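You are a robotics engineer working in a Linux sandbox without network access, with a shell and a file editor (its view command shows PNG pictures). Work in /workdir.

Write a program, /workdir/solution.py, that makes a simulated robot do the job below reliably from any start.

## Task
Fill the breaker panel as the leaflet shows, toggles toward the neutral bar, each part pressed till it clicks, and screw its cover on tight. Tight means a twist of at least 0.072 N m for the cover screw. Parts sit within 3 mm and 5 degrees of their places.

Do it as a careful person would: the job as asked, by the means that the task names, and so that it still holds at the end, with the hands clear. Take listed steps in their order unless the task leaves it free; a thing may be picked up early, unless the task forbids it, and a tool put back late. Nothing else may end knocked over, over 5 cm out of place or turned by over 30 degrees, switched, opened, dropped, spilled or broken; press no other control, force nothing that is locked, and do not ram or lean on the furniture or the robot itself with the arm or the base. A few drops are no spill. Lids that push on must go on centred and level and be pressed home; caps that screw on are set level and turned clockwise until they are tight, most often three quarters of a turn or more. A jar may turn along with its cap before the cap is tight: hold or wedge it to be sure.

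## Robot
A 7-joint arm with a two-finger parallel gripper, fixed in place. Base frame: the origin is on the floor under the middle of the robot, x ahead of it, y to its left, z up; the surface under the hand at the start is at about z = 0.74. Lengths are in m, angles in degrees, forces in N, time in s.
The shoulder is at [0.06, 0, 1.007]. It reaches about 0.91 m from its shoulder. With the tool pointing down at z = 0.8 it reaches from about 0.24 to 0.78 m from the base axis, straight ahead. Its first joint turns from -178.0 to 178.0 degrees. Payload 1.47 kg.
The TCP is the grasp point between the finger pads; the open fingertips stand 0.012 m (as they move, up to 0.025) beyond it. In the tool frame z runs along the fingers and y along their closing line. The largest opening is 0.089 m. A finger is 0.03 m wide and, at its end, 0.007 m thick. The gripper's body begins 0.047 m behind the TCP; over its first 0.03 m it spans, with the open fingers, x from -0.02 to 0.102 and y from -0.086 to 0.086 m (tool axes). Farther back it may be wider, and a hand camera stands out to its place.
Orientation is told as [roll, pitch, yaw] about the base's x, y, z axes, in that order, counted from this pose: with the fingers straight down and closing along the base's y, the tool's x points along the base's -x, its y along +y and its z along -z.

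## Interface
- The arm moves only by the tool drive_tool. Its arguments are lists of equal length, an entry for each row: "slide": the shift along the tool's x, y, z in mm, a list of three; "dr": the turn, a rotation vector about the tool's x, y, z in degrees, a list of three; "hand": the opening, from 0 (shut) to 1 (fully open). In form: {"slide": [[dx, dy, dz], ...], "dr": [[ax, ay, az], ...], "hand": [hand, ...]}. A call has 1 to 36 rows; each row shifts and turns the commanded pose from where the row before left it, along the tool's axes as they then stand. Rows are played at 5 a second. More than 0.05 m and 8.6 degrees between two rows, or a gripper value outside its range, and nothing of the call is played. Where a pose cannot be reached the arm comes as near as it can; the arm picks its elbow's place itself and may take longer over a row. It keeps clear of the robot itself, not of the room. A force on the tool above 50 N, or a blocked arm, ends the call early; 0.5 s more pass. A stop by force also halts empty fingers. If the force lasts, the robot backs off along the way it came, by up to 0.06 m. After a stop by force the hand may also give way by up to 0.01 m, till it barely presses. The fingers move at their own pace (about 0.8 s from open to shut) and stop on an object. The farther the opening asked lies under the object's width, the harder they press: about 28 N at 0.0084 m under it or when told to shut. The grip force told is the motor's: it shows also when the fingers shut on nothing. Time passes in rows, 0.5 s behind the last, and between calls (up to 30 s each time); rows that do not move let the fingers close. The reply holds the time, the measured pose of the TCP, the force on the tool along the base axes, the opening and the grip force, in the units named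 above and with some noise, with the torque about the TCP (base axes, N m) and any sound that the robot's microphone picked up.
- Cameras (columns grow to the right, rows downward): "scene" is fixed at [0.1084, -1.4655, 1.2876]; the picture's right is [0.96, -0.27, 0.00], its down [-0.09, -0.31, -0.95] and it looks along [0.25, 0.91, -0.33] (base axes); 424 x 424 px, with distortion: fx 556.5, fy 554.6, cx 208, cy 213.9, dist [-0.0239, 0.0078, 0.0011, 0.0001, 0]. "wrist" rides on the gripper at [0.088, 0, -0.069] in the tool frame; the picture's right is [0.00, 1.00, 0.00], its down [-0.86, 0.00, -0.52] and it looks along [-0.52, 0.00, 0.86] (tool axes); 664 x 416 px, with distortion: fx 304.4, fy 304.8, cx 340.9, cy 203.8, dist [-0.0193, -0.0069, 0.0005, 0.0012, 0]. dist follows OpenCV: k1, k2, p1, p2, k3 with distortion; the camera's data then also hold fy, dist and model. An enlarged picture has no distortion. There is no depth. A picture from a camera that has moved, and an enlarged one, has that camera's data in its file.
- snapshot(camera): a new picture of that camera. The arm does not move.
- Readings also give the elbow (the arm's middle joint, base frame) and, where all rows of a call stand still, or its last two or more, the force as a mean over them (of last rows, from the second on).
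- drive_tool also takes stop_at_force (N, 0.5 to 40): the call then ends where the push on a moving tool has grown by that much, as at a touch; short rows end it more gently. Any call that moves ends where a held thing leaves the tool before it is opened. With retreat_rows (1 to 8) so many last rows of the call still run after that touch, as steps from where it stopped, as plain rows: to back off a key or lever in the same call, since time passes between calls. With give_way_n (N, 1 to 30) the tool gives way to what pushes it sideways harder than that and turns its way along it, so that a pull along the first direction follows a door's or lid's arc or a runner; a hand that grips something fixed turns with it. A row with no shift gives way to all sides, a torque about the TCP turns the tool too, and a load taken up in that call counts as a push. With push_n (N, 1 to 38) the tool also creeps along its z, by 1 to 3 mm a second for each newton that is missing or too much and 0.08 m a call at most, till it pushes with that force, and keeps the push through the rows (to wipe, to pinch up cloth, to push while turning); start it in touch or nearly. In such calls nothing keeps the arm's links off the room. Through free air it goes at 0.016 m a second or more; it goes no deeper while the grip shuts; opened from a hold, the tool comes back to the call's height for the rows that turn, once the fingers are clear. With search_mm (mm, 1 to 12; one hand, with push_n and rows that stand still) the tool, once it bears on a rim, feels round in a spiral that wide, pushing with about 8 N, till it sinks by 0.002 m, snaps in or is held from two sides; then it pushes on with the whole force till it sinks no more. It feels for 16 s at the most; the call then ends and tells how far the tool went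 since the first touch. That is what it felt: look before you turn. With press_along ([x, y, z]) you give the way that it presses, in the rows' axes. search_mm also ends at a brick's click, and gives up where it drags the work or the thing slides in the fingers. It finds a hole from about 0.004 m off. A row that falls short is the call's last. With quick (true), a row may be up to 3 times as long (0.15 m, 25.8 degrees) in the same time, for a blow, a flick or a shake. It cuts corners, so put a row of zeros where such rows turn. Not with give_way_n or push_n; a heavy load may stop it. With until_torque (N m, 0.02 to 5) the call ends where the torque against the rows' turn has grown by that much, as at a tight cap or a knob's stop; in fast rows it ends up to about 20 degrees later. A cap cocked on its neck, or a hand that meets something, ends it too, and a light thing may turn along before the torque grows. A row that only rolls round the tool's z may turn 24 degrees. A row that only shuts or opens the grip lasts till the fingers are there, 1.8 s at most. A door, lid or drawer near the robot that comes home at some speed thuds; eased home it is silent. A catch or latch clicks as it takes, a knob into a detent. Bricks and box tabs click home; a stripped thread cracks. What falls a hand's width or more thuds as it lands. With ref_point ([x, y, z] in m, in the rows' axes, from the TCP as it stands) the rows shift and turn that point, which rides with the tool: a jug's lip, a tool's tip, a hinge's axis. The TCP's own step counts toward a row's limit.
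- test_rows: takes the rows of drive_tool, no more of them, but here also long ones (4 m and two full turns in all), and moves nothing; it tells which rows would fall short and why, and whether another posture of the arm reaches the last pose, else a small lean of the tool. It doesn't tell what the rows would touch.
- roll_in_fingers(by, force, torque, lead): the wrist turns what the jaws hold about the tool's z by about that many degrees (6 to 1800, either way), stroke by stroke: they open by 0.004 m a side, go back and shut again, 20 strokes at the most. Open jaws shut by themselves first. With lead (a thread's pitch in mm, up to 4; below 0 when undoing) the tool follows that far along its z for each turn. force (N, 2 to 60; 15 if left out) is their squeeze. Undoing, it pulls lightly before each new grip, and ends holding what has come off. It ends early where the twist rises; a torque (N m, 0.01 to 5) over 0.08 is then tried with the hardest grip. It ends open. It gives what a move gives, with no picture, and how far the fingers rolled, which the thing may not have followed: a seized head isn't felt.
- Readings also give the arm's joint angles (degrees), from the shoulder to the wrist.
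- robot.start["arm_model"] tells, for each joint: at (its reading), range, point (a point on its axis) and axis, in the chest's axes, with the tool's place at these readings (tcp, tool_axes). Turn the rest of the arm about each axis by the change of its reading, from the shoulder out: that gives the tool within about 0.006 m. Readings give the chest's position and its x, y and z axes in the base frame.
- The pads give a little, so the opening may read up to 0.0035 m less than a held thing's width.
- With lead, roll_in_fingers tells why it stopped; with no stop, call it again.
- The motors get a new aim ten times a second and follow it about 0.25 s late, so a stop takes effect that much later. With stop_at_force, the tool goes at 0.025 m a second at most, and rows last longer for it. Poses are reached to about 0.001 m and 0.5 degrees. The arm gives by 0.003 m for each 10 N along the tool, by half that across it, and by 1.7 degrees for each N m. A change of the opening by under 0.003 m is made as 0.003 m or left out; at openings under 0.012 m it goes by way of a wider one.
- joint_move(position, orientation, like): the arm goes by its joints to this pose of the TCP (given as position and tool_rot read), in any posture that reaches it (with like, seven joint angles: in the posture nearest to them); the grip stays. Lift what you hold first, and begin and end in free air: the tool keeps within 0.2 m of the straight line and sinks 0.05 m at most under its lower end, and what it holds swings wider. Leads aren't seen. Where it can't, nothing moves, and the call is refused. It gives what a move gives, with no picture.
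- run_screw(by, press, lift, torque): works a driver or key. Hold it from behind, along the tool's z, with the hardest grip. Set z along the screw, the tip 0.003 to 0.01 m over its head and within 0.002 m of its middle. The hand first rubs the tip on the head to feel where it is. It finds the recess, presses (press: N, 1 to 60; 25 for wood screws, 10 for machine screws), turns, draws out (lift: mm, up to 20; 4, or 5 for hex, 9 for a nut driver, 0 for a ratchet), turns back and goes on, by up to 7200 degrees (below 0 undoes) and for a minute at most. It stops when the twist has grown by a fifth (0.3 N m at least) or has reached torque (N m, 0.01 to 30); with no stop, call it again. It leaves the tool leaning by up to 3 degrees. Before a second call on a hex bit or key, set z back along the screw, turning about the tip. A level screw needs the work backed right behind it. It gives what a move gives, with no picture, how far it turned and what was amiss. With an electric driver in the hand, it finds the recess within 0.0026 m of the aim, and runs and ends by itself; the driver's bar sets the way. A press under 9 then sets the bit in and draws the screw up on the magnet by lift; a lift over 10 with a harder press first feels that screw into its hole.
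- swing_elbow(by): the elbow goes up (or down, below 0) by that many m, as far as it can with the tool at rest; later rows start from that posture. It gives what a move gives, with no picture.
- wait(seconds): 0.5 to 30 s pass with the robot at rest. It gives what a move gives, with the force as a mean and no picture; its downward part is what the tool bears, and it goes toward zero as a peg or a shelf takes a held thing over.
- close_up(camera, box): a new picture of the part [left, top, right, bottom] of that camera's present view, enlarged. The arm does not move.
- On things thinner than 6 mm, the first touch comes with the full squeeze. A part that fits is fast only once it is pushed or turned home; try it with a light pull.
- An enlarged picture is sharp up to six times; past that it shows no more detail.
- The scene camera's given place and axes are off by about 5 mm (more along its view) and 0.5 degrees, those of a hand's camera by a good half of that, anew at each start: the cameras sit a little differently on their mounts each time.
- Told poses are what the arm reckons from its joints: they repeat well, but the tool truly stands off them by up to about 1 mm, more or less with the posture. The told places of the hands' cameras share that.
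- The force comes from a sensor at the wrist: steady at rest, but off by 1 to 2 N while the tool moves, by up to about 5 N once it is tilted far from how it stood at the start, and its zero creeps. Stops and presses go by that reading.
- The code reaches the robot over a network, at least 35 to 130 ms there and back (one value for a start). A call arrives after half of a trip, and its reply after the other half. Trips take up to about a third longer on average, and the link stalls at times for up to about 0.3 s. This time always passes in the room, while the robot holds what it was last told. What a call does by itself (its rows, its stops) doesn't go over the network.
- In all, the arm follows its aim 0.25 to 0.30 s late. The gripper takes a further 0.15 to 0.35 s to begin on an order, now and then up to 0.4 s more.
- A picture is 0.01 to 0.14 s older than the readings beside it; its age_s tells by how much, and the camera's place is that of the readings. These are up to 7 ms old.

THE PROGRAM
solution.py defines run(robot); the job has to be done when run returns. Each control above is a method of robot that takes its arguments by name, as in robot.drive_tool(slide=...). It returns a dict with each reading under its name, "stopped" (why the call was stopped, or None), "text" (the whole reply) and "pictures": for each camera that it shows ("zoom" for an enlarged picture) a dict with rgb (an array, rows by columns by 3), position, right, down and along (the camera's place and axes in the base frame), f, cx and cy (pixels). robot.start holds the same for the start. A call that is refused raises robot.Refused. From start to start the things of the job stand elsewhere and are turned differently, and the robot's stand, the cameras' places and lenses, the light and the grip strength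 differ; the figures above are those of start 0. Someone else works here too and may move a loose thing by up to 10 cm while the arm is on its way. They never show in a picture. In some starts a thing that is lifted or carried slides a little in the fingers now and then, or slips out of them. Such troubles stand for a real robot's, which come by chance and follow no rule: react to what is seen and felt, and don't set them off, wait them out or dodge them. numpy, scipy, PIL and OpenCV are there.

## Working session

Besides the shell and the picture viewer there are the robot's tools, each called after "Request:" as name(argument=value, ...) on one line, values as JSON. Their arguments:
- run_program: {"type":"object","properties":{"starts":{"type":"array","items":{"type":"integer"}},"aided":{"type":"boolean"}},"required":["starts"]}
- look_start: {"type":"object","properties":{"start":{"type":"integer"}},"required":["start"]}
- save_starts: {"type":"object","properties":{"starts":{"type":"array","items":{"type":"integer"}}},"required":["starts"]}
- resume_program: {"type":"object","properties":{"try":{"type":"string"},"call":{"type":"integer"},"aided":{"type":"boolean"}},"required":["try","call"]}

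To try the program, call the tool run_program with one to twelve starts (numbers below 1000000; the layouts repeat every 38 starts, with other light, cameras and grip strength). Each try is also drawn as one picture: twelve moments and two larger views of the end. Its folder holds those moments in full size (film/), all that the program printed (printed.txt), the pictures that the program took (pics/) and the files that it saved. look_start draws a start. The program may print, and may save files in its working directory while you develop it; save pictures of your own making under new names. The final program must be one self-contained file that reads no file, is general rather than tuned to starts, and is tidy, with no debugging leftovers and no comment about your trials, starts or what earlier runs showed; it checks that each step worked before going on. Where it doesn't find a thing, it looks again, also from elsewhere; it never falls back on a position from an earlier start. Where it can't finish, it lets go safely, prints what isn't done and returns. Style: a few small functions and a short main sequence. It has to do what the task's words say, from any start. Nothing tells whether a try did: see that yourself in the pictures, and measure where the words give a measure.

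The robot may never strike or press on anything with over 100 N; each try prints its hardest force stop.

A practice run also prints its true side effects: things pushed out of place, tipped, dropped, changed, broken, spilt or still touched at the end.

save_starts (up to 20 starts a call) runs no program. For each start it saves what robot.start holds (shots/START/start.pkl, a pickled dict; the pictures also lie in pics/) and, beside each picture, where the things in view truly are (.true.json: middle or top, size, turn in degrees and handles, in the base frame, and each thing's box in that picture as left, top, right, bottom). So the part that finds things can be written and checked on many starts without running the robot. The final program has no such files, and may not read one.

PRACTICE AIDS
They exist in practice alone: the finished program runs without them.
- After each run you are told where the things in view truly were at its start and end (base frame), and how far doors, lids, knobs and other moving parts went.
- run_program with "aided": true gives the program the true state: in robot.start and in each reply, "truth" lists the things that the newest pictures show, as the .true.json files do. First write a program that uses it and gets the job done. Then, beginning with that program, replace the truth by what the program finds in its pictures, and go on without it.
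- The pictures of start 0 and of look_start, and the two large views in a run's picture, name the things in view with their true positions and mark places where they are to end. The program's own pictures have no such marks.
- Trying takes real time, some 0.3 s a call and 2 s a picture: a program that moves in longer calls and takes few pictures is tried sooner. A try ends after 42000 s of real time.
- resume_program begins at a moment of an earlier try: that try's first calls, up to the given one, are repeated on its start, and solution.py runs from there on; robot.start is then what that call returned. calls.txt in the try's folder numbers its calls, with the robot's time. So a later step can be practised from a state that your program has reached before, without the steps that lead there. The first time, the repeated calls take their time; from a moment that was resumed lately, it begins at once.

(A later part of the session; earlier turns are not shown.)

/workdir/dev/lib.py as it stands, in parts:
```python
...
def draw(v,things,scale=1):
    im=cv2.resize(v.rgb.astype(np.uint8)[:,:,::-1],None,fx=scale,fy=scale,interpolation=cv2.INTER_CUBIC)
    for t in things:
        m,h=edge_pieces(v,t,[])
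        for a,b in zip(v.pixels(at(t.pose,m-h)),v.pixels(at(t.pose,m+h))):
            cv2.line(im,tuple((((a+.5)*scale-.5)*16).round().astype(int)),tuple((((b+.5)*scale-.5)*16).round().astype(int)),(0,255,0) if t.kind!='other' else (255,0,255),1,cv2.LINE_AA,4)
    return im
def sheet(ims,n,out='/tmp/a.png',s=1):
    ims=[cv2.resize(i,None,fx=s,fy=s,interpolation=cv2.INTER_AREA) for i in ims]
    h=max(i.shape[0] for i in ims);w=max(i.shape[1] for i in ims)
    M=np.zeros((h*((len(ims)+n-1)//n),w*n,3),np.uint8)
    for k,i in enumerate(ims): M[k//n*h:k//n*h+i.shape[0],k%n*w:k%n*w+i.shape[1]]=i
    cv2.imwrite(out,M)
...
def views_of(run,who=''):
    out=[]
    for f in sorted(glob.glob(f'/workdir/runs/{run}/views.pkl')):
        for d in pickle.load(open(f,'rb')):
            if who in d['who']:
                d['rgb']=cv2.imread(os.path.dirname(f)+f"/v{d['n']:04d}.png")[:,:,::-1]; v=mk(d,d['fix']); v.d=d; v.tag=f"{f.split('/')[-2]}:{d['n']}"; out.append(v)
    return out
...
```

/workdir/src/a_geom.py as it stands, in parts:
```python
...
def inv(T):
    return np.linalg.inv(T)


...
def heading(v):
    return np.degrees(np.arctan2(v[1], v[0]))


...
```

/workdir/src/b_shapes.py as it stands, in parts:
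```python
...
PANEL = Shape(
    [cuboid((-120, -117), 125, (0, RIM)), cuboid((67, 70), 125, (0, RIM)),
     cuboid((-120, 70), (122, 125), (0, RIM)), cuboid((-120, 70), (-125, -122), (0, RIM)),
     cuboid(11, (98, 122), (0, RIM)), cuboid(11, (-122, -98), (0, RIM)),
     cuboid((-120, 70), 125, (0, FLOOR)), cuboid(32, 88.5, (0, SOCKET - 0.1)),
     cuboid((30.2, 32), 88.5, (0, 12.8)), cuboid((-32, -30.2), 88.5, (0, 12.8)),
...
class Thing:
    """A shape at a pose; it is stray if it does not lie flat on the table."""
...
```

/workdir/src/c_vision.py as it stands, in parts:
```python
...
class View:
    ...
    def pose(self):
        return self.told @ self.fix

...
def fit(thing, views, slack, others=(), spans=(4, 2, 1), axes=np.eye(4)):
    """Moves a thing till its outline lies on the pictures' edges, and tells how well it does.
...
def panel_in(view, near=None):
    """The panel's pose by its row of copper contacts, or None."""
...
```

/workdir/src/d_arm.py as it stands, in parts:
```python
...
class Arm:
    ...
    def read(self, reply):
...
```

Request:
run_program(starts=[42,46,50,52,80,88])

```text
start 42: the program ran to its end; ended at 1651 s after 832 calls; force stops 0; side effects: none; picture: runs/043_start42/film.png
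truly, at the start (base frame, m): panel cover middle [0.448, 0.37, 0.75], turned 30.0 degrees; fifteen amp breaker middle [0.413, -0.287, 0.752], turned -85.0 degrees; twenty amp breaker middle [0.29, -0.027, 0.752], turned -16.0 degrees; thirty amp breaker middle [0.294, -0.152, 0.752], turned -11.0 degrees; blank filler middle [0.508, -0.543, 0.752], turned 108.0 degrees; twenty amp breaker middle [0.296, -0.435, 0.752], turned -75.0 degrees; fifteen amp breaker middle [0.63, -0.523, 0.752], turned -77.0 degrees; twenty amp breaker middle [0.61, -0.168, 0.752], turned 14.0 degrees; neutral bar middle [0.586, 0.107, 0.746], turned 112.0 degrees; cover screw middle [0.27, -0.262, 0.743], turned 159.0 degrees; cover screw middle [0.528, -0.189, 0.747], turned -66.0 degrees; cross screwdriver middle [0.615, -0.336, 0.755], turned -86.0 degrees
truly, at the end (base frame, m): panel cover middle [0.448, 0.37, 0.75], turned 30.0 degrees; fifteen amp breaker middle [0.413, -0.287, 0.752], turned -85.0 degrees; twenty amp breaker middle [0.29, -0.027, 0.752], turned -16.0 degrees; thirty amp breaker middle [0.294, -0.152, 0.752], turned -11.0 degrees; blank filler middle [0.508, -0.543, 0.752], turned 108.0 degrees; twenty amp breaker middle [0.296, -0.435, 0.752], turned -75.0 degrees; fifteen amp breaker middle [0.63, -0.523, 0.752], turned -77.0 degrees; twenty amp breaker middle [0.61, -0.168, 0.752], turned 14.0 degrees; neutral bar middle [0.586, 0.107, 0.746], turned 112.0 degrees; cover screw middle [0.525, 0.219, 0.743], turned -39.0 degrees; cover screw middle [0.45, 0.16, 0.743], turned 96.0 degrees; cross screwdriver middle [0.615, -0.336, 0.755], turned -86.0 degrees; breaker panel leaflet middle [0.78, -0.008, 0.873], turned -94.0 degrees
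Trouble: the screw part could not be gripped where it lay.
Trouble: the screw part does not come upright.
Trouble: the screw part could not be gripped where it lay.
Trouble: the screw part could not be gripped where it lay.
Trouble: the screw part does not come upright.
Trouble: the screw part does not come upright.
Trouble: the screw part does not come upright.

start 46: the program ran to its end; ended at 899 s after 436 calls; force stops 0; side effects: none; picture: runs/043_start46/film.png
truly, at the start (base frame, m): panel cover middle [0.659, 0.361, 0.75], turned -82.0 degrees; fifteen amp breaker middle [0.675, -0.058, 0.752], turned -27.0 degrees; twenty amp breaker middle [0.322, -0.317, 0.752], turned 14.0 degrees; thirty amp breaker middle [0.381, -0.473, 0.752], turned 62.0 degrees; blank filler middle [0.379, -0.16, 0.752], turned -158.0 degrees; twenty amp breaker middle [0.483, -0.324, 0.752], turned -13.0 degrees; fifteen amp breaker middle [0.332, -0.064, 0.752], turned 2.0 degrees; twenty amp breaker middle [0.356, 0.048, 0.776], turned -153.0 degrees; neutral bar middle [0.592, 0.169, 0.746], turned 154.0 degrees; cover screw middle [0.462, -0.186, 0.743], turned -84.0 degrees; cover screw middle [0.493, -0.034, 0.748], turned -26.0 degrees; breaker panel leaflet middle [0.835, -0.052, 0.873], turned -91.0 degrees; cross screwdriver middle [0.672, -0.338, 0.755], turned -88.0 degrees
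truly, at the end (base frame, m): panel cover middle [0.659, 0.361, 0.75], turned -82.0 degrees; fifteen amp breaker middle [0.675, -0.058, 0.752], turned -27.0 degrees; twenty amp breaker middle [0.322, -0.317, 0.752], turned 14.0 degrees; thirty amp breaker middle [0.381, -0.473, 0.752], turned 62.0 degrees; blank filler middle [0.379, -0.16, 0.752], turned -158.0 degrees; twenty amp breaker middle [0.483, -0.324, 0.752], turned -13.0 degrees; fifteen amp breaker middle [0.332, -0.064, 0.752], turned 2.0 degrees; twenty amp breaker middle [0.356, 0.048, 0.776], turned -153.0 degrees; neutral bar middle [0.592, 0.169, 0.746], turned 154.0 degrees; cover screw middle [0.429, 0.321, 0.749], turned 49.0 degrees; cover screw middle [0.45, 0.216, 0.749], turned 119.0 degrees
Trouble: the place is out of reach.
Trouble: no screw part is in sight.
Trouble: no screw part is in sight.
Trouble: no screw part is in sight.
Trouble: no screw part is in sight.
Trouble: no screw part is in sight.
Trouble: no screw part is in sight.
Trouble: no screw part is in sight.
Trouble: no screw part is in sight.

start 50: the program ran to its end; ended at 774 s after 395 calls; force stops 0; side effects: none; picture: runs/043_start50/film.png
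truly, at the start (base frame, m): panel cover middle [0.229, 0.689, 0.75], turned -30.0 degrees; fifteen amp breaker middle [0.354, 0.339, 0.752], turned 23.0 degrees; twenty amp breaker middle [0.643, 0.299, 0.752], turned -91.0 degrees; thirty amp breaker middle [0.831, 0.098, 0.752], turned 158.0 degrees; blank filler middle [0.52, 0.207, 0.752], turned -35.0 degrees; twenty amp breaker middle [0.717, -0.006, 0.752], turned -1.0 degrees; fifteen amp breaker middle [0.601, 0.112, 0.752], turned 109.0 degrees; twenty amp breaker middle [0.417, 0.248, 0.752], turned 29.0 degrees; neutral bar middle [0.489, 0.638, 0.746], turned -175.0 degrees; cover screw middle [0.67, 0.184, 0.743], turned 145.0 degrees
truly, at the end (base frame, m): panel cover middle [0.229, 0.689, 0.75], turned -30.0 degrees; fifteen amp breaker middle [0.354, 0.339, 0.752], turned 23.0 degrees; twenty amp breaker middle [0.643, 0.299, 0.752], turned -91.0 degrees; thirty amp breaker middle [0.831, 0.098, 0.752], turned 158.0 degrees; blank filler middle [0.52, 0.207, 0.752], turned -35.0 degrees; twenty amp breaker middle [0.717, -0.006, 0.752], turned -1.0 degrees; fifteen amp breaker middle [0.601, 0.112, 0.752], turned 109.0 degrees; twenty amp breaker middle [0.417, 0.248, 0.752], turned 29.0 degrees; neutral bar middle [0.489, 0.638, 0.746], turned -175.0 degrees; cover screw middle [0.67, 0.2, 0.743], turned 110.0 degrees; cross screwdriver middle [0.737, 0.408, 0.755], turned -34.0 degrees; breaker panel leaflet middle [0.674, 0.691, 0.873], turned -43.0 degrees
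Trouble: the screw part could not be gripped where it lay.
Trouble: the screw part has slipped out.
Trouble: the fingers missed the screw part.
Trouble: the screw part could not be gripped where it lay.

start 52: the program ran to its end; ended at 864 s after 442 calls; force stops 0; side effects: none; picture: runs/043_start52/film.png
truly, at the start (base frame, m): panel cover middle [0.419, 0.232, 0.75], turned 174.0 degrees; fifteen amp breaker middle [0.287, -0.204, 0.752], turned 124.0 degrees; twenty amp breaker middle [0.29, -0.08, 0.752], turned 30.0 degrees; thirty amp breaker middle [0.397, -0.448, 0.776], turned -176.0 degrees; blank filler middle [0.423, -0.36, 0.752], turned 91.0 degrees; twenty amp breaker middle [0.277, -0.465, 0.752], turned -122.0 degrees; fifteen amp breaker middle [0.299, -0.267, 0.752], turned -97.0 degrees; twenty amp breaker middle [0.424, -0.664, 0.752], turned 111.0 degrees; neutral bar middle [0.589, 0.07, 0.746], turned 93.0 degrees; cover screw middle [0.497, -0.183, 0.749], turned 108.0 degrees; cover screw middle [0.324, -0.346, 0.743], turned -59.0 degrees
truly, at the end (base frame, m): panel cover middle [0.419, 0.232, 0.75], turned 174.0 degrees; fifteen amp breaker middle [0.287, -0.204, 0.752], turned 124.0 degrees; twenty amp breaker middle [0.29, -0.08, 0.752], turned 30.0 degrees; thirty amp breaker middle [0.397, -0.448, 0.776], turned -176.0 degrees; blank filler middle [0.423, -0.36, 0.752], turned 91.0 degrees; twenty amp breaker middle [0.277, -0.465, 0.752], turned -122.0 degrees; fifteen amp breaker middle [0.299, -0.267, 0.752], turned -97.0 degrees; twenty amp breaker middle [0.424, -0.664, 0.752], turned 111.0 degrees; neutral bar middle [0.589, 0.07, 0.746], turned 94.0 degrees; cover screw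 middle [0.444, -0.025, 0.747], turned -19.0 degrees; cover screw middle [0.624, 0.094, 0.744], turned -146.0 degrees; cross screwdriver middle [0.574, -0.42, 0.755], turned -83.0 degrees; breaker panel leaflet middle [0.721, -0.123, 0.873], turned -90.0 degrees
Trouble: the screw part could not be gripped where it lay.
Trouble: the screw part could not be gripped where it lay.
Trouble: the screw part has slipped out.
Trouble: the screw part has slipped out.
Trouble: no screw part is in sight.
Trouble: no screw part is in sight.
Trouble: no screw part is in sight.
Trouble: no screw part is in sight.
Trouble: the screw part could not be gripped where it lay.
Trouble: no screw part is in sight.
Trouble: no screw part is in sight.

start 80: the program ran to its end; ended at 1550 s after 754 calls; force stops 0; side effects: none; picture: runs/043_start80/film.png
truly, at the start (base frame, m): panel cover middle [0.448, 0.37, 0.75], turned 30.0 degrees; fifteen amp breaker middle [0.413, -0.287, 0.752], turned -85.0 degrees; twenty amp breaker middle [0.29, -0.027, 0.752], turned -16.0 degrees; thirty amp breaker middle [0.294, -0.152, 0.752], turned -11.0 degrees; blank filler middle [0.508, -0.543, 0.752], turned 108.0 degrees; twenty amp breaker middle [0.296, -0.435, 0.752], turned -75.0 degrees; fifteen amp breaker middle [0.63, -0.523, 0.752], turned -77.0 degrees; twenty amp breaker middle [0.61, -0.168, 0.752], turned 14.0 degrees; neutral bar middle [0.586, 0.107, 0.746], turned 112.0 degrees; cover screw middle [0.27, -0.262, 0.743], turned 159.0 degrees; cover screw middle [0.528, -0.189, 0.747], turned -66.0 degrees; cross screwdriver middle [0.615, -0.336, 0.755], turned -86.0 degrees
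truly, at the end (base frame, m): panel cover middle [0.448, 0.37, 0.75], turned 30.0 degrees; fifteen amp breaker middle [0.413, -0.287, 0.752], turned -85.0 degrees; twenty amp breaker middle [0.29, -0.027, 0.752], turned -16.0 degrees; thirty amp breaker middle [0.294, -0.152, 0.752], turned -11.0 degrees; blank filler middle [0.508, -0.543, 0.752], turned 108.0 degrees; twenty amp breaker middle [0.296, -0.435, 0.752], turned -75.0 degrees; fifteen amp breaker middle [0.63, -0.523, 0.752], turned -77.0 degrees; twenty amp breaker middle [0.61, -0.168, 0.752], turned 14.0 degrees; neutral bar middle [0.586, 0.107, 0.746], turned 112.0 degrees; cover screw middle [0.53, 0.221, 0.743], turned 121.0 degrees; cover screw middle [0.45, 0.159, 0.743], turned 115.0 degrees; cross screwdriver middle [0.615, -0.336, 0.755], turned -86.0 degrees; breaker panel leaflet middle [0.78, -0.008, 0.873], turned -94.0 degrees
Trouble: the screw part could not be gripped where it lay.
Trouble: the screw part could not be gripped where it lay.
Trouble: the screw part could not be gripped where it lay.
Trouble: the screw part could not be gripped where it lay.
Trouble: the screw part could not be gripped where it lay.
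Trouble: the screw part could not be gripped where it lay.
Trouble: the fingers missed the screw part.
Trouble: the fingers missed the screw part.
Trouble: the screw part could not be gripped where it lay.

start 88: the program crashed; ended at 20 s after 14 calls; force stops 0; side effects: none; picture: runs/043_start88/film.png
truly, at the start (base frame, m): panel cover middle [0.229, 0.689, 0.75], turned -30.0 degrees; fifteen amp breaker middle [0.354, 0.339, 0.752], turned 23.0 degrees; twenty amp breaker middle [0.643, 0.299, 0.752], turned -91.0 degrees; thirty amp breaker middle [0.831, 0.098, 0.752], turned 158.0 degrees; blank filler middle [0.52, 0.207, 0.752], turned -35.0 degrees; twenty amp breaker middle [0.717, -0.006, 0.752], turned -1.0 degrees; fifteen amp breaker middle [0.601, 0.112, 0.752], turned 109.0 degrees; twenty amp breaker middle [0.417, 0.248, 0.752], turned 29.0 degrees; neutral bar middle [0.489, 0.638, 0.746], turned -175.0 degrees; cover screw middle [0.67, 0.184, 0.743], turned 145.0 degrees
truly, at the end (base frame, m): panel cover middle [0.229, 0.689, 0.75], turned -30.0 degrees; fifteen amp breaker middle [0.354, 0.339, 0.752], turned 23.0 degrees; twenty amp breaker middle [0.643, 0.299, 0.752], turned -91.0 degrees; thirty amp breaker middle [0.831, 0.098, 0.752], turned 158.0 degrees; blank filler middle [0.52, 0.207, 0.752], turned -35.0 degrees; twenty amp breaker middle [0.717, -0.006, 0.752], turned -1.0 degrees; fifteen amp breaker middle [0.601, 0.112, 0.752], turned 109.0 degrees; twenty amp breaker middle [0.417, 0.248, 0.752], turned 29.0 degrees; neutral bar middle [0.489, 0.638, 0.746], turned -175.0 degrees; cover screw middle [0.472, 0.36, 0.747], turned -101.0 degrees; cover screw middle [0.67, 0.184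, 0.743], turned 145.0 degrees; cross screwdriver middle [0.737, 0.408, 0.755], turned -34.0 degrees; breaker panel leaflet middle [0.674, 0.691, 0.873], turned -43.0 degrees
Traceback (most recent call last):
  File "solution.py", line 1890, in run
    b=Bench(robot); begin(b); seed=int(abs(robot.start['position'][1]*1e4+b.panel.pose[0,3]*100)); rng=np.random.default_rng(seed)
                    ~~~~~^^^
  File "solution.py", line 1771, in begin
    find_panel(bench)
    ~~~~~~~~~~^^^^^^^
  File "solution.py", line 1194, in find_panel
    raise Trouble("the views of the panel do not agree")
<run_path>.Trouble: the views of the panel do not agree
```

```bash
cd /workdir; for s in 42 46; do echo == $s; grep -E "^\[" runs/043_start$s/log.txt | grep -v -E "glide|fit |CHECKP" | sed -E 's/survey \[.*\] cpu/survey/' | cut -c1-140 | head -70; done; cat runs/043_start88/log.txt | dev/F 170
```

```text
== 42
[14 23.0] calibrate 0.16 [484.6, -79.8, 739.5, 0.0, 0.0, 0.0]
[33 46.1] survey 17.73
[46 82.5] screws_on [[36.0, -107.0, 10.0]]
[53 94.2] screw_near [36.29, -106.32, 9.78] 0.18 0.6700000166893005
[60 129.0] swept cpu 1.12
[60 129.0] next_move TROUBLE the screw part could not be gripped where it lay
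[60 129.0] clear_box TROUBLE the screw part could not be gripped where it lay
[76 151.2] survey 25.21
[89 195.8] screws_on [[39.0, -86.0, 10.0]]
[97 209.8] screw_near [38.22, -84.66, 12.31] 0.33 0.800000011920929
[97 209.8] next_move screw [529.0, -166.0, 750.0] w 9 play 6 flaw 2.84 slant 0.0 -> 0.0 [450.0, 160.0, 745.0] cpu 10.03
[122 270.9] screws_on []
[126 276.9] screw_near [-213.3, -188.21, 5.49] 0.17 0.7799999713897705
[126 276.9] locate screw [270.3, -261.3, 743.8] up [-1.0, 0.0, 0.2] 
[126 276.9] next_move screw [270.0, -261.0, 744.0] w 9 play 12.0 flaw 0.0 slant 0.0 cpu 0.01
[137 300.3] DROP [42.02, -26.76, 75.0]
[150 319.6] screws_on [[50.0, -23.0, 10.0]]
[158 331.8] screw_near [51.67, -23.57, 10.05] 0.2 0.8799999952316284
[158 331.8] next_move screw [533.0, -97.0, 748.0] w 9 play 14 flaw 7.67 slant 0.0 -> 0.0 [530.0, 220.0, 744.0] cpu 7.9
[183 386.5] screws_on []
[187 392.3] screw_near [-42.14, 237.8, 5.49] 0.17 0.9100000262260437
[187 392.3] locate screw [448.9, 160.0, 743.8] up [-1.0, 0.0, 0.2] 
[187 392.3] next_move screw [449.0, 160.0, 744.0] w 9 play 5 flaw 1.36 slant 0.0 -> 0.0 [450.0, 160.0, 744.0] cpu 1.2
[203 421.8] screw_near [-41.3, 237.75, 5.49] 0.17 0.8899999856948853
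[203 421.8] locate screw [449.7, 160.1, 743.8] up [-1.0, 0.0, 0.2] 
[203 421.8] next_move screw [450.0, 160.0, 744.0] w 9 play 5 flaw 0.66 slant 0.0 -> 0.0 [450.0, 160.0, 744.0] cpu 1.15
[219 451.3] screw_near [-40.57, 237.72, 5.49] 0.17 0.8999999761581421
[219 451.3] locate screw [450.5, 159.8, 743.8] up [-1.0, 0.0, 0.2] 
[219 451.3] next_move screw [450.0, 160.0, 744.0] w 9 play 5 flaw 1.11 slant 0.0 -> 0.0 [450.0, 160.0, 744.0] cpu 1.12
[235 480.6] screw_near [-40.85, 238.2, 5.49] 0.17 0.8999999761581421
[235 480.6] locate screw [450.1, 160.7, 743.8] up [-1.0, 0.0, 0.2] 
[235 480.6] next_move screw [450.0, 161.0, 744.0] w 9 play 5 flaw 1.5 slant 0.0 -> 0.0 [450.0, 160.0, 744.0] cpu 1.31
[251 509.9] screw_near [-40.89, 237.82, 5.49] 0.17 0.8799999952316284
[251 509.9] locate screw [450.0, 160.4, 743.8] up [-1.0, 0.0, 0.2] 
[251 509.9] next_move screw [450.0, 160.0, 744.0] w 9 play 5 flaw 1.12 slant 0.0 -> 0.0 [450.0, 160.0, 744.0] cpu 0.77
[267 539.0] screw_near [-40.8, 237.56, 5.49] 0.17 0.9200000166893005
[267 539.0] locate screw [450.1, 160.2, 743.8] up [-1.0, 0.0, 0.2] 
[286 565.2] survey 15.9
[290 586.8] screw_near [49.29, 301.5, 5.49] 0.17 0.8700000047683716
[290 586.8] locate screw [530.5, 227.8, 743.8] up [-1.0, 0.0, 0.2] 
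[290 586.8] next_move screw [531.0, 228.0, 744.0] w 9 play 12.0 flaw 0.0 slant 0.0 cpu 0.02
[301 612.7] DROP [-86.83, -0.77, 75.0]
[314 631.7] screws_on [[-103.0, 11.0, 10.0]]
[320 643.5] screw_near [-102.33, 9.86, 10.35] 0.22 0.8500000238418579
[335 703.3] swept cpu 3.82
[335 703.3] next_move TROUBLE the screw part could not be gripped where it lay
[335 703.3] clear_box TROUBLE the screw part could not be gripped where it lay
[352 727.5] survey 16.08
[365 762.1] screws_on [[-87.0, 56.0, 10.0]]
[371 773.8] screw_near [-95.62, 57.1, 10.44] 0.22 0.9100000262260437
[386 822.3] swept cpu 4.48
[386 822.3] next_move TROUBLE the screw part could not be gripped where it lay
[386 822.3] clear_box TROUBLE the screw part could not be gripped where it lay
[399 841.4] survey 19.24
[412 879.0] screws_on [[-84.0, 81.0, 10.0]]
[419 891.3] screw_near [-83.96, 83.52, 10.17] 0.17 0.8999999761581421
[419 891.3] next_move screw [407.0, 1.0, 748.0] w 9 play 5 flaw 0.93 slant 0.0 -> 0.0 [530.0, 220.0, 744.0] cpu 0.8
[444 939.0] screws_on []
[448 946.5] screw_near [-40.62, 237.28, 5.49] 0.17 0.8700000047683716
[448 946.5] locate screw [450.2, 160.1, 743.8] up [-1.0, 0.0, 0.2] 
[448 946.5] next_move screw [450.0, 160.0, 744.0] w 9 play 5 flaw 1.81 slant 0.0 -> 0.0 [450.0, 160.0, 744.0] cpu 0.89
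[464 976.0] screw_near [-39.75, 237.11, 5.49] 0.17 0.9200000166893005
[464 976.0] locate screw [451.1, 159.8, 743.8] up [-1.0, 0.0, 0.2] 
[464 976.0] next_move screw [451.0, 160.0, 744.0] w 9 play 5 flaw 1.09 slant 0.0 -> 0.0 [450.0, 160.0, 744.0] cpu 0.89
[480 1004.5] screw_near [-40.31, 237.58, 5.49] 0.17 0.9200000166893005
[480 1004.5] locate screw [450.6, 160.2, 743.8] up [-1.0, 0.0, 0.2] 
[480 1004.5] next_move screw [451.0, 160.0, 744.0] w 9 play 5 flaw 1.24 slant 0.0 -> 0.0 [450.0, 160.0, 744.0] cpu 1.3
[496 1033.5] screw_near [-40.32, 237.72, 5.49] 0.17 0.9100000262260437
[496 1033.5] locate screw [450.6, 160.3, 743.8] up [-1.0, 0.0, 0.2] 
[496 1033.5] next_move screw [451.0, 160.0, 744.0] w 9 play 5 flaw 1.24 slant 0.0 -> 0.0 [450.0, 160.0, 744.0] cpu 0.87
== 46
[14 23.9] calibrate 0.2 [534.5, -30.6, 740.3, 0.0, 0.0, -0.1]
[29 43.0] survey 21.73
[42 83.9] screws_on [[-48.0, -3.0, 10.0]]
[48 94.4] screw_near [-48.23, -0.94, 10.46] 0.08 0.8899999856948853
[48 94.4] next_move screw [493.0, -33.0, 750.0] w 9 play 6 flaw 4.66 slant 0.0 -> 0.0 [450.0, 220.0, 744.0] cpu 1.56
[73 145.4] screws_on []
[77 151.3] screw_near [-79.17, -152.57, 5.0] 0.17 0.9300000071525574
[77 151.3] locate screw [461.1, -186.3, 744.1] up [-1.0, 0.0, 0.2] 
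[77 151.3] next_move screw [461.0, -186.0, 744.0] w 9 play 10 flaw 4.89 slant 0.0 -> 0.0 [430.0, -240.0, 744.0] cpu 1.32
[93 185.0] screw_near [-111.21, -207.78, 4.72] 0.17 0.949999988079071
[93 185.0] locate screw [429.4, -240.6, 743.8] up [-1.0, 0.0, 0.2] 
[93 185.0] next_move screw [429.0, -241.0, 744.0] w 9 play 12.0 flaw 0.0 slant 0.0 cpu 0.01
[104 213.9] DROP [42.41, -54.18, 75.0]
[117 233.2] screws_on [[58.0, -62.0, 10.0]]
[123 243.8] screw_near [59.34, -64.89, 16.47] 0.66 0.5
[123 243.8] next_move screw [593.0, -90.0, 752.0] w 9 play 13 flaw 15.05 slant 16.0 -> 16.0 [430.0, 320.0, 747.0] cpu 20.72
[149 325.8] screws_on []
[153 333.4] screw_near [-92.13, 249.05, 4.72] 0.17 0.9399999976158142
[153 333.4] locate screw [449.3, 220.7, 743.8] up [-1.0, 0.0, 0.2] 
[153 333.4] next_move screw [449.0, 221.0, 744.0] w 9 play 12.0 flaw 0.0 slant 0.0 cpu 0.01
[178 380.9] survey 17.45
[182 404.3] screw_near [-91.74, 249.1, 5.0] 0.17 0.9200000166893005
[182 404.3] locate screw [449.6, 221.0, 744.1] up [-1.0, 0.0, 0.2] 
[182 404.3] next_move screw [450.0, 221.0, 744.0] w 9 play 12.0 flaw 0.0 slant 0.0 cpu 0.01
[193 433.3] DROP [42.07, 42.64, 75.0]
[206 456.1] screws_on [[18.0, 46.0, 10.0]]
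[212 467.1] screw_near [20.22, 44.37, 14.47] 0.39 0.699999988079071
[212 467.1] next_move screw [553.0, 20.0, 752.0] w 9 play 8 flaw 24.01 slant 19.91 -> 19.91 [450.0, 220.0, 745.0] cpu 12.78
[237 534.5] screws_on []
[241 540.9] screw_near None
[245 545.5] screw_near None
[245 545.5] locate TROUBLE no screw part is in sight
[265 570.7] survey 15.15
[269 591.7] screw_near None
[273 596.4] screw_near None
[273 596.4] locate TROUBLE no screw part is in sight
[288 616.3] survey 17.57
[292 640.0] screw_near None
[296 645.2] screw_near None
[296 645.2] locate TROUBLE no screw part is in sight
[311 666.4] survey 16.76
[315 689.0] screw_near None
[319 693.9] screw_near None
[319 693.9] locate TROUBLE no screw part is in sight
[339 719.6] survey 12.47
[343 738.8] screw_near None
[347 743.4] screw_near None
[347 743.4] locate TROUBLE no screw part is in sight
[362 762.7] survey 18.74
[366 786.8] screw_near None
[370 791.6] screw_near None
[370 791.6] locate TROUBLE no screw part is in sight
[385 809.9] survey 16.15
[389 831.2] screw_near None
[393 836.0] screw_near None
[393 836.0] locate TROUBLE no screw part is in sight
[413 861.1] survey 22.26
[417 889.2] screw_near None
[421 893.9] screw_near None
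[421 893.9] locate TROUBLE no screw part is in sight
  2 4.1 drive2  [393.5, 55.3, 1045.3] [0.1, 0.0, -0.1] F[-0.04, -0.05, -0.05] w88.8 
  3 6.9 joint0  [514.2, 447.0, 909.4] [0.1, -9.8, -45.8] F[0.0, -0.1, 0.3] w88.8 
  5 10.0 joint0  [402.2, 475.9, 917.1] [0.3, 18.2, -135.7] F[0.0, -0.1, -0.2] w88.8 
  7 12.5 joint0  [554.9, 318.1, 916.9] [0.2, 18.2, -135.6] F[-0.1, -0.1, -0.1] w88.8 
  9 14.5 joint0  [438.8, 359.7, 882.5] [0.3, 40.2, -136.0] F[-0.1, -0.3, 0.0] w88.8 
  11 18.6 joint0  [446.7, 515.5, 979.3] [0.1, 30.1, 134.3] F[0.0, -0.3, 0.3] w88.8 
  13 20.3 joint0  [529.5, 431.0, 908.6] [0.0, -10.0, 134.1] F[-0.1, -0.4, -0.4] w88.8 
[14 20.3] calibrate 4.41 [512.8, 457.2, 754.7, 0.0, 0.0, 44.9]
```

```bash
cd /workdir && for s in 50 52 80; do echo == $s; grep -E "^\[" runs/043_start$s/log.txt | grep -v -E "glide|fit |CHECKP|survey|clear_box TR|next_move TR|locate screw" | cut -c1-125 | head -48; done
```

```text
== 50
[14 18.9] calibrate 0.2 [505.6, 462.5, 739.5, 0.0, 0.0, 44.9]
[42 73.4] screws_on [[-99.0, -43.0, 10.0]]
[50 86.1] screw_near [-97.54, -42.05, 9.99] 0.19 0.949999988079071
[57 123.1] swept cpu 3.12
[83 174.8] screws_on [[-100.0, -87.0, 10.0]]
[89 186.0] screw_near [-99.58, -88.66, 9.82] 0.18 0.949999988079071
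[89 186.0] next_move screw [496.0, 323.0, 748.0] w 9 play 5 flaw 1.3 slant 0.0 -> 0.0 [230.0, 440.0, 744.0] cpu 0.92
[98 207.1] put TROUBLE the screw part has slipped out
[126 254.8] screws_on []
[130 261.1] screw_near [-205.37, 183.3, 5.47] 0.17 0.8399999737739563
[130 261.1] next_move screw [230.0, 441.0, 744.0] w 9 play 12.0 flaw 0.0 slant 0.0 cpu 0.01
[141 285.6] DROP [44.61, -32.49, 75.0]
[154 300.9] screws_on [[51.0, -38.0, 10.0]]
[162 314.6] screw_near [50.8, -39.31, 9.96] 0.19 0.9200000166893005
[162 314.6] next_move screw [569.0, 477.0, 748.0] w 9 play 12 flaw 7.53 slant 0.0 -> 0.0 [210.0, 480.0, 744.0] cpu 9.5
[187 369.5] screws_on []
[191 375.3] screw_near [-85.75, -317.89, 5.47] 0.17 0.8899999856948853
[191 375.3] next_move screw [669.0, 184.0, 744.0] w 9 play 12.0 flaw 0.0 slant 0.0 cpu 0.01
[202 401.3] DROP [-97.12, -91.56, 75.0]
[215 419.8] screws_on [[-101.0, -96.0, 10.0]]
[221 430.7] screw_near [-100.68, -95.66, 10.0] 0.19 0.9700000286102295
[221 430.7] next_move screw [503.0, 317.0, 748.0] w 9 play 8 flaw 19.29 slant 8.0 -> 8.0 [670.0, 200.0, 744.0] cpu 3.56
[227 447.8] take TROUBLE the fingers missed the screw part
[255 493.2] screws_on [[-100.0, -102.0, 10.0]]
[261 503.7] screw_near [-99.23, -104.36, 9.52] 0.16 0.9700000286102295
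[276 547.6] swept cpu 4.62
[302 593.9] screws_on [[-103.0, -81.0, 10.0]]
[308 604.1] screw_near [-102.62, -81.8, 10.08] 0.19 0.9399999976158142
[308 604.1] next_move screw [484.0, 330.0, 748.0] w 9 play 7 flaw 3.32 slant 0.0 -> 0.0 [670.0, 200.0, 744.0] cpu 1.28
[334 656.8] screws_on []
[338 663.0] screw_near [-205.87, 215.84, 5.47] 0.17 0.9100000262260437
[338 663.0] next_move screw [208.0, 477.0, 744.0] w 9 play 12.0 flaw 0.0 slant 0.0 cpu 0.01
[349 688.5] DROP [-75.1, 100.44, 75.0]
[362 708.7] screws_on [[-87.0, 108.0, 10.0]]
[369 720.2] screw_near [-87.72, 109.49, 10.42] 0.22 0.9200000166893005
[369 720.2] next_move screw [366.0, 471.0, 748.0] w 9 play 12 flaw 17.43 slant 12.0 -> 12.0 [210.0, 480.0, 744.0] cpu 4.18
[394 772.0] screws_on []
== 52
[14 22.6] calibrate 0.18 [484.5, -129.8, 740.1, 0.0, 0.0, -0.0]
[46 79.6] screws_on [[17.0, -51.0, 10.0]]
[52 89.5] screw_near [18.58, -49.95, 11.53] 0.18 0.8899999856948853
[67 140.2] swept cpu 3.74
[97 193.3] screws_on [[-13.0, -47.0, 10.0]]
[103 204.8] screw_near [-11.09, -44.48, 12.0] 0.21 0.9300000071525574
[118 251.3] swept cpu 2.65
[144 305.5] screws_on [[4.0, -53.0, 10.0]]
[150 315.4] screw_near [5.54, -52.09, 11.88] 0.21 0.9900000095367432
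[150 315.4] next_move screw [484.0, -185.0, 751.0] w 9 play 12 flaw 19.26 slant 32.0 -> 32.0 [490.0, 80.0, 744.0] cpu 7.21
[176 377.4] screws_on []
[180 383.5] screw_near [-167.72, -216.06, 5.0] 0.17 0.8700000047683716
[180 383.5] next_move screw [324.0, -346.0, 744.0] w 9 play 12.0 flaw 0.0 slant 0.0 cpu 0.02
[191 409.2] DROP [42.21, 4.28, 75.0]
[204 433.1] screws_on [[58.0, -11.0, 10.0]]
[212 445.1] screw_near [58.78, -10.05, 12.66] -0.12 0.6600000262260437
[212 445.1] next_move screw [537.0, -138.0, 754.0] w 9 play 6 flaw 3.94 slant 0.0 -> 0.0 [630.0, 220.0, 745.0] cpu 5.51
[220 473.0] put TROUBLE the screw part has slipped out
[252 528.6] screws_on []
[256 535.9] screw_near [2.31, 209.56, 5.0] 0.17 0.9200000166893005
[256 535.9] next_move screw [488.0, 87.0, 744.0] w 9 play 12.0 flaw 0.0 slant 0.0 cpu 0.02
[284 584.6] locate TROUBLE no screw part is in sight
[303 636.4] screw_near None
[303 636.4] locate TROUBLE no screw part is in sight
[328 684.0] screw_near None
[328 684.0] locate TROUBLE no screw part is in sight
[347 709.9] locate TROUBLE no screw part is in sight
[366 759.5] screw_near [115.94, 205.0, 5.0] 0.17 0.5400000214576721
[373 789.8] swept cpu 3.26
[392 814.5] locate TROUBLE no screw part is in sight
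[409 845.7] locate TROUBLE no screw part is in sight
== 80
[14 22.4] calibrate 0.38 [484.5, -79.7, 739.0, 0.0, 0.0, -0.2]
[46 85.1] screws_on [[36.0, -107.0, 10.0]]
[53 96.6] screw_near [36.46, -106.25, 9.07] 0.18 0.7599999904632568
[68 149.0] swept cpu 5.39
[94 207.6] screws_on [[42.0, -77.0, 10.0]]
[101 220.5] screw_near [41.32, -76.05, 9.56] 0.19 0.8799999952316284
[101 220.5] next_move screw [531.0, -160.0, 747.0] w 9 play 10 flaw 11.41 slant 0.0 -> 0.0 [450.0, 160.0, 744.0] cpu 9.19
[127 280.6] screws_on []
[131 288.0] screw_near [-212.63, -189.41, 6.04] 0.17 0.800000011920929
[131 288.0] next_move screw [270.0, -262.0, 744.0] w 9 play 12.0 flaw 0.0 slant 0.0 cpu 0.01
[142 310.5] DROP [17.03, 99.59, 75.0]
[155 330.4] screws_on [[32.0, 111.0, 10.0]]
[161 343.3] screw_near [31.36, 110.93, 11.04] 0.2 0.8299999833106995
[176 396.2] swept cpu 3.81
[206 447.5] screws_on [[50.0, 109.0, 10.0]]
[214 461.6] screw_near [39.96, 105.55, 9.32] 0.06 0.8500000238418579
[221 490.7] swept cpu 2.1
[251 552.3] screws_on [[56.0, 118.0, 10.0]]
[259 564.3] screw_near [45.39, 116.54, 14.27] 0.2 0.8299999833106995
[274 615.1] swept cpu 8.61
[300 672.5] screws_on [[61.0, 110.0, 10.0]]
[307 685.4] screw_near [51.65, 106.8, 12.45] 0.24 0.8100000023841858
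[322 737.0] swept cpu 6.19
[352 787.8] screws_on [[51.0, 88.0, 10.0]]
[360 801.2] screw_near [51.73, 91.11, 12.38] 0.2 0.800000011920929
[360 801.2] next_move screw [543.0, 9.0, 750.0] w 9 play 7 flaw 4.01 slant 0.0 -> 0.0 [530.0, 220.0, 744.0] cpu 6.19
[385 855.7] screws_on []
[389 861.5] screw_near [-29.04, 244.13, 6.04] 0.17 0.7400000095367432
[389 861.5] next_move screw [450.0, 162.0, 744.0] w 9 play 12.0 flaw 0.0 slant 0.0 cpu 0.01
[400 885.4] DROP [-43.86, 26.01, 75.0]
[413 902.5] screws_on [[-49.0, 23.0, 10.0]]
[419 912.7] screw_near [-49.34, 24.2, 11.32] -0.12 0.8500000238418579
[419 912.7] next_move screw [442.0, -55.0, 751.0] w 9 play 5 flaw 1.38 slant 0.0 -> 0.0 [450.0, 160.0, 745.0] cpu 1.36
[444 962.5] screws_on []
[448 970.0] screw_near [38.46, 297.42, 6.04] 0.17 0.7699999809265137
[448 970.0] next_move screw [530.0, 220.0, 744.0] w 9 play 5 flaw 0.98 slant 0.0 -> 0.0 [530.0, 220.0, 744.0] cpu 1.24
[464 998.8] screw_near [38.08, 298.24, 6.04] 0.17 0.800000011920929
[464 998.8] next_move screw [530.0, 221.0, 744.0] w 9 play 5 flaw 0.54 slant 0.0 -> 0.0 [530.0, 220.0, 744.0] cpu 0.81
[480 1032.0] screw_near [50.54, 303.31, 6.04] 0.17 0.7900000214576721
[480 1032.0] next_move screw [529.0, 221.0, 744.0] w 9 play 12.0 flaw 0.0 slant 0.0 cpu 0.01
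[491 1055.2] DROP [38.31, -87.99, 75.0]
[504 1072.0] screws_on [[49.0, -105.0, 10.0]]
[511 1083.5] screw_near [50.11, -103.52, 10.18] 0.21 0.8899999856948853
[526 1133.0] swept cpu 4.15
[556 1188.0] screws_on [[62.0, -98.0, 10.0]]
[563 1199.0] screw_near [51.05, -94.58, 10.61] 0.23 0.7599999904632568
[563 1199.0] next_move screw [542.0, -177.0, 748.0] w 9 play 7 flaw 15.02 slant 12.0 -> 12.0 [510.0, -300.0, 744.0] cpu 3.0
[569 1217.1] take TROUBLE the fingers missed the screw part
```

```bash
cd /workdir && grep -n "^def \|^class " src/c_vision.py src/cc_stray.py; sed -n '/^def panel_in/,/^def leaflet_in/p' src/c_vision.py; sed -n '/^def screws_in/,$p' src/c_vision.py
```

```text
src/c_vision.py:5:def ramp(values, none, full):
src/c_vision.py:9:def blurred(image, spread):
src/c_vision.py:13:def without_lines(image, length):
src/c_vision.py:19:def told_pose(picture):
src/c_vision.py:23:class View:
src/c_vision.py:111:def edge_pieces(view, thing, others):
src/c_vision.py:119:def edges_near(view, middles, halves, span):
src/c_vision.py:139:def edge_quality(views, thing, others=(), span=0.8):
src/c_vision.py:149:def fit(thing, views, slack, others=(), spans=(4, 2, 1), axes=np.eye(4)):
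src/c_vision.py:178:def refit(thing, views, slack, others=(), axes=np.eye(4)):
src/c_vision.py:194:def likeness_at(view, thing, maps, zoom, reach):
src/c_vision.py:212:def match(view, guess, mask, reach, headings):
src/c_vision.py:230:def blobs(view, mask, least):
src/c_vision.py:239:def spot(views, kind, others, table, near=None, least=1.6):
src/c_vision.py:259:def ripple(view, bar):
src/c_vision.py:268:def rolled_by_studs(view, bar, others):
src/c_vision.py:277:def leaflet_in(view, panel):
src/c_vision.py:284:def table_in(views, panel):
src/c_vision.py:293:def inset(table, points):
src/c_vision.py:299:def clutter_in(views, panel, known, table):
src/c_vision.py:320:def specks(chart, views, others, margin, above=0):
src/c_vision.py:334:def screws_in(views, panel, known, table):
src/c_vision.py:344:def screws_on(views, earlier, panel, level, known):
src/c_vision.py:360:def screw_near(views, guess, panel, known):
src/c_vision.py:384:class Chart:
src/c_vision.py:428:def panel_in(view, near=None):
src/c_vision.py:445:def calibrate(panel, views):
src/cc_stray.py:8:class Evidence:
src/cc_stray.py:53:def likeliest_poses(evidences, shape, middles, rng):
src/cc_stray.py:77:def fallen(views, earlier, kind, known, near, reach):
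def panel_in(view, near=None):
    """The panel's pose by its row of copper contacts, or None."""
    if near is None:
        chart, headings = Chart(shift(z=TABLE + SOCKET), (100, 850), (-600, 700), 3.0), range(0, 180, 4)
    else:
        chart, headings = Chart(near @ shift(z=SOCKET), (-70, 70), (-135, 135), 1.0), range(-6, 7, 2)
    image, _ = chart.draw([view], lambda v: v.smooth)
    warmth = np.clip(image[..., :1] - image[..., 2:], 0, None).repeat(3, axis=2)
    patches = [(rectangle((-33, 33), (-92, 92), 0), (0, 0, 0))] + [(c, (1, 1, 1)) for c in CONTACTS]
    pose, likeness = chart.match(warmth, patches, headings)
    if likeness < 0.55:
        return None
    strip = Chart(shift(z=RIM), (-114, -76), (-115, 115), 4).points
    return min((shift(z=-SOCKET) @ pose @ turn(z=angle) for angle in ((0, 180) if near is None else (0,))),
               key=lambda way: view.sample(view.tones["wood"], view.pixels(at(way, strip))).mean())


def calibrate(panel, views):
    """Fits the panel's pose and the camera's true place to the views; tells the misfit that is left."""
    marks = np.vstack([rectangle((-30, 30), (-85, 85), SOCKET), [[0, POST, RIM], [0, -POST, RIM]]])
    first, sightings = panel.pose, []
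    for view in views:
        seen = Thing("panel", PANEL, panel_in(view, first))
        if seen.pose is not None and fit(seen, [view], (5, 5, 8, 1, 1, 2), spans=(3, 2, 1, 0.6)) > 0.85:
            sightings.append((view, view.pixels(at(seen.pose, marks))))
    if len(sightings) < 4:
        return np.inf

    def misfit(x):
        panel.pose = first @ motion([*x[:3], 0, 0, x[3]])
        views[0].fix[:] = motion(x[4:])
        parts = [(view.pixels(at(panel.pose, marks)) - pixels).ravel() / view.scale(panel.middle)
                 for view, pixels in sightings]
        return np.concatenate(parts + [0.6 * x[2:3], 0.6 * x[4:] / [2, 2, 4, 0.3, 0.3, 0.3]])

    return np.sqrt(np.mean(misfit(least_squares(misfit, np.zeros(10)).x) ** 2))
def screws_in(views, panel, known, table):
    """The specks on the table that may be screws, the plainest first."""
    chart = Chart(shift(z=4) @ panel.pose, (-300, 300), (-750, 750), 1.5)
    scores = blurred(specks(chart, views, known, 8), 2)
    peaks = (scores == ndimage.maximum_filter(scores, 11)) & (scores > 0.12)
    places = chart.points[peaks][np.argsort(-scores[peaks])] - 4 * UP
    return [resting("screw", LYING, place)
            for place in places[inset(table, places) > 5][:5]]


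def screws_on(views, earlier, panel, level, known):
    """The specks over a level of the panel that may be screws: what glints, or what differs from earlier views."""
    chart, total, count = Chart(panel.pose @ shift(z=level + 4), (-118, 69), (-123, 124), 1.0), 0, 0
    for view, old in zip(views, earlier):
        image, was = (v and v.sample(np.log(v.smooth[..., 2] + 60), v.pixels(chart.points)) for v in (view, old))
        seen = view.sees(chart.points, known) & (not old or old.sees(chart.points))
        if old:
            image = np.abs(image - np.clip(image, ndimage.minimum_filter(was, 3), ndimage.maximum_filter(was, 3)))
        total += seen * np.minimum(blurred(without_lines(image, 11), 1.5), 0.25)
        count += seen
    scores = blurred(total / np.maximum(count, 3), 1.5)
    peaks = (scores == ndimage.maximum_filter(scores, 25)) & (scores > 0.08)
    places = chart.points[peaks][np.argsort(-scores[peaks])[:3]] - 4 * UP
    return [Thing("screw", SCREW, resting("screw", LYING, place).pose, stray=True) for place in places]


def screw_near(views, guess, panel, known):
    """The screw that lies near a guess, found by its rough look and then by its outline; or None."""
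    patches = [(rectangle((-14, 14), (-9, 9), 0), (0, 0, 0)), (rectangle((4.5, 9), (-4.8, 4.8), 0), (1, 1, 1)),
               (rectangle((-9, 5), (-2.8, 2.8), 0), (1, 1, 1))]
    best, most = None, 0.5
    for rise in (0, 5, 10, 15) if guess.stray else (0,):
        chart, roughness = Chart(frame(guess.middle + rise * UP, panel.pose[:3, 1], UP), (-27, 27), (-27, 27), 0.33), 0
        for view in views:
            image = view.sample(np.log(view.rgb[..., 2] + 40), view.pixels(chart.points))
            rough = blurred(np.abs(blurred(image, 0.7) - blurred(image, 3)), 1.5)
            roughness += np.sqrt(without_lines(rough, 61)) * (view.sees(chart.points, known) if guess.stray else 1)
        pose, likeness = chart.match(np.dstack([roughness] * 3), patches, range(0, 360, 10))
        if likeness > 0.6 - 0.2 * guess.stray:
            axes = frame([0, 0, 0], pose[:3, 1], UP)
            screw = resting("screw", axes @ LYING, [*pose[:2, 3], guess.lowest + rise])
            quality = refit(screw, views, (1, 1, 2, 0, 18, 6) if guess.stray else (1, 1, 0, 0, 0, 6), known, axes)
            if quality > most:
                sunk = max(0.0, -clearance(screw, known))
                best, most = Thing("screw", SCREW, shift(z=sunk) @ screw.pose, guess.stray), quality
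        if most > 0.85:
            break
    return best


class Chart:
    """A level grid of cells for views from above; rows run along its frame's y, columns along x."""

    def __init__(self, pose, x, y, cell):
        self.pose, self.cell = pose @ shift(x[0], y[0]), cell
        xs, ys = np.meshgrid(np.arange(0, x[1] - x[0], cell), np.arange(0, y[1] - y[0], cell))
        self.points = at(self.pose, np.dstack([xs, ys, 0 * xs]))

    def cells(self, points):
        return at(inv(self.pose), points)[..., :2] / self.cell

    def draw(self, views, image_of):
        """Takes each cell from the view that looks most steeply onto it; also tells which were seen."""
        chart, nearest = None, np.full(self.points.shape[:2], np.inf)
        for view in views:
            pixels = view.pixels(self.points)
            values = view.sample(image_of(view), pixels)
            off = np.linalg.norm((self.points - view.eye)[..., :2], axis=2)
            take = (view.sample(view.free, pixels) > 0.99) & (off < nearest)
            chart = np.zeros_like(values) if chart is None else chart
            chart[take], nearest[take] = values[take], off[take]
        return chart, np.isfinite(nearest)

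    def match(self, image, patches, headings):
        """The pose and likeness where a drawing of coloured patches, the first the largest, fits best."""
        middle, best = patches[0][0].mean(0) * [1, 1, 0], (None, -1.0)
        half = np.ceil(np.ptp(patches[0][0], axis=0)[:2] / 2 / self.cell).astype(int)
        drawing = np.zeros((2 * half[1] + 1, 2 * half[0] + 1, 3), np.float32)
        drawing[:] = patches[0][1]
        for corners, colour in patches[1:]:
            outline = ((corners - middle)[:, :2] / self.cell + half) * 16
            cv2.fillConvexPoly(drawing, outline.round().astype(np.int32), colour, shift=4)
        side = int(np.hypot(*image.shape[:2]))
        for angle in headings:
            warp = cv2.getRotationMatrix2D((image.shape[1] / 2, image.shape[0] / 2), float(angle), 1)
            warp[:, 2] += (side - np.array(image.shape[1::-1])) / 2
            turned = cv2.warpAffine(image, warp, (side, side))
            _, likeness, _, corner = cv2.minMaxLoc(cv2.matchTemplate(turned, drawing, cv2.TM_CCOEFF_NORMED))
            if likeness > best[1]:
                x, y = cv2.invertAffineTransform(warp) @ [*(corner + half), 1] * self.cell
                best = self.pose @ shift(x, y) @ turn(z=angle) @ shift(*-middle), likeness
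        return best


def panel_in(view, near=None):
    """The panel's pose by its row of copper contacts, or None."""
    if near is None:
        chart, headings = Chart(shift(z=TABLE + SOCKET), (100, 850), (-600, 700), 3.0), range(0, 180, 4)
    else:
        chart, headings = Chart(near @ shift(z=SOCKET), (-70, 70), (-135, 135), 1.0), range(-6, 7, 2)
    image, _ = chart.draw([view], lambda v: v.smooth)
    warmth = np.clip(image[..., :1] - image[..., 2:], 0, None).repeat(3, axis=2)
    patches = [(rectangle((-33, 33), (-92, 92), 0), (0, 0, 0))] + [(c, (1, 1, 1)) for c in CONTACTS]
    pose, likeness = chart.match(warmth, patches, headings)
    if likeness < 0.55:
        return None
    strip = Chart(shift(z=RIM), (-114, -76), (-115, 115), 4).points
    return min((shift(z=-SOCKET) @ pose @ turn(z=angle) for angle in ((0, 180) if near is None else (0,))),
               key=lambda way: view.sample(view.tones["wood"], view.pixels(at(way, strip))).mean())


def calibrate(panel, views):
    """Fits the panel's pose and the camera's true place to the views; tells the misfit that is left."""
    marks = np.vstack([rectangle((-30, 30), (-85, 85), SOCKET), [[0, POST, RIM], [0, -POST, RIM]]])
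    first, sightings = panel.pose, []
    for view in views:
        seen = Thing("panel", PANEL, panel_in(view, first))
        if seen.pose is not None and fit(seen, [view], (5, 5, 8, 1, 1, 2), spans=(3, 2, 1, 0.6)) > 0.85:
            sightings.append((view, view.pixels(at(seen.pose, marks))))
    if len(sightings) < 4:
        return np.inf

    def misfit(x):
        panel.pose = first @ motion([*x[:3], 0, 0, x[3]])
        views[0].fix[:] = motion(x[4:])
        parts = [(view.pixels(at(panel.pose, marks)) - pixels).ravel() / view.scale(panel.middle)
                 for view, pixels in sightings]
        return np.concatenate(parts + [0.6 * x[2:3], 0.6 * x[4:] / [2, 2, 4, 0.3, 0.3, 0.3]])

    return np.sqrt(np.mean(misfit(least_squares(misfit, np.zeros(10)).x) ** 2))
```

```bash
cd /workdir && cat > dev/x.py <<'EOF'
exec(open('/workdir/dev/lib.py').read())
V=views_of('043_start88'); p=Thing('panel',PANEL,panel_in(V[0])); print(p.pose[:3,3],heading(p.pose[:3,0]))
ims=[draw(V[0],[p])]
for v in V[1:]:
    s=Thing('panel',PANEL,panel_in(v,p.pose)); 
    if s.pose is None: print(None); ims.append(draw(v,[])); continue
    a=(inv(p.pose)@s.pose)[:3,3]; q=fit(s,[v],(5,5,8,1,1,2),spans=(3,2,1,.6)); print(a.round(1),(inv(p.pose)@s.pose)[:3,3].round(1),q); ims.append(draw(v,[s]))
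sheet(ims,3,s=.6)
EOF
python3 dev/x.py; cat dev/show.py
```

```text
[522.07400037 438.43907713 740.        ] 44.0
[3. 4. 0.] [ 3.4  3.4 -2.3] 0.88017404
[ 7. 31.  0.] [ 7.2 30.3 -1.1] 1.0
[ 8. 29.  0.] [ 7.7 30.3 -2. ] 1.0
[ 8. 30.  0.] [ 8.1 30.1 -0.8] 1.0
[ 8. 27.  0.] [ 7.9 26.4 -0.9] 1.0
[ 8. 26.  0.] [ 8.2 27.5 -2.4] 1.0
# show.py run who [ncol scale]: overlays the last fit of each view
exec(open('/workdir/dev/lib.py').read())
V=views_of(sys.argv[1],sys.argv[2]); n=int(sys.argv[3]) if len(sys.argv)>3 else 3; sc=float(sys.argv[4]) if len(sys.argv)>4 else 1
if len(sys.argv)>5: V=[v for v in V if str(v.d['n']) in sys.argv[5].split(',')]
sheet([label(draw(v,thaw([(f[0],f[2],None) for f in v.d['fits']])),v.tag+' '+v.d['who']+''.join(f' {f[3]:.2f}' for f in v.d['fits'])) for v in V[:24]],n,s=sc)
```

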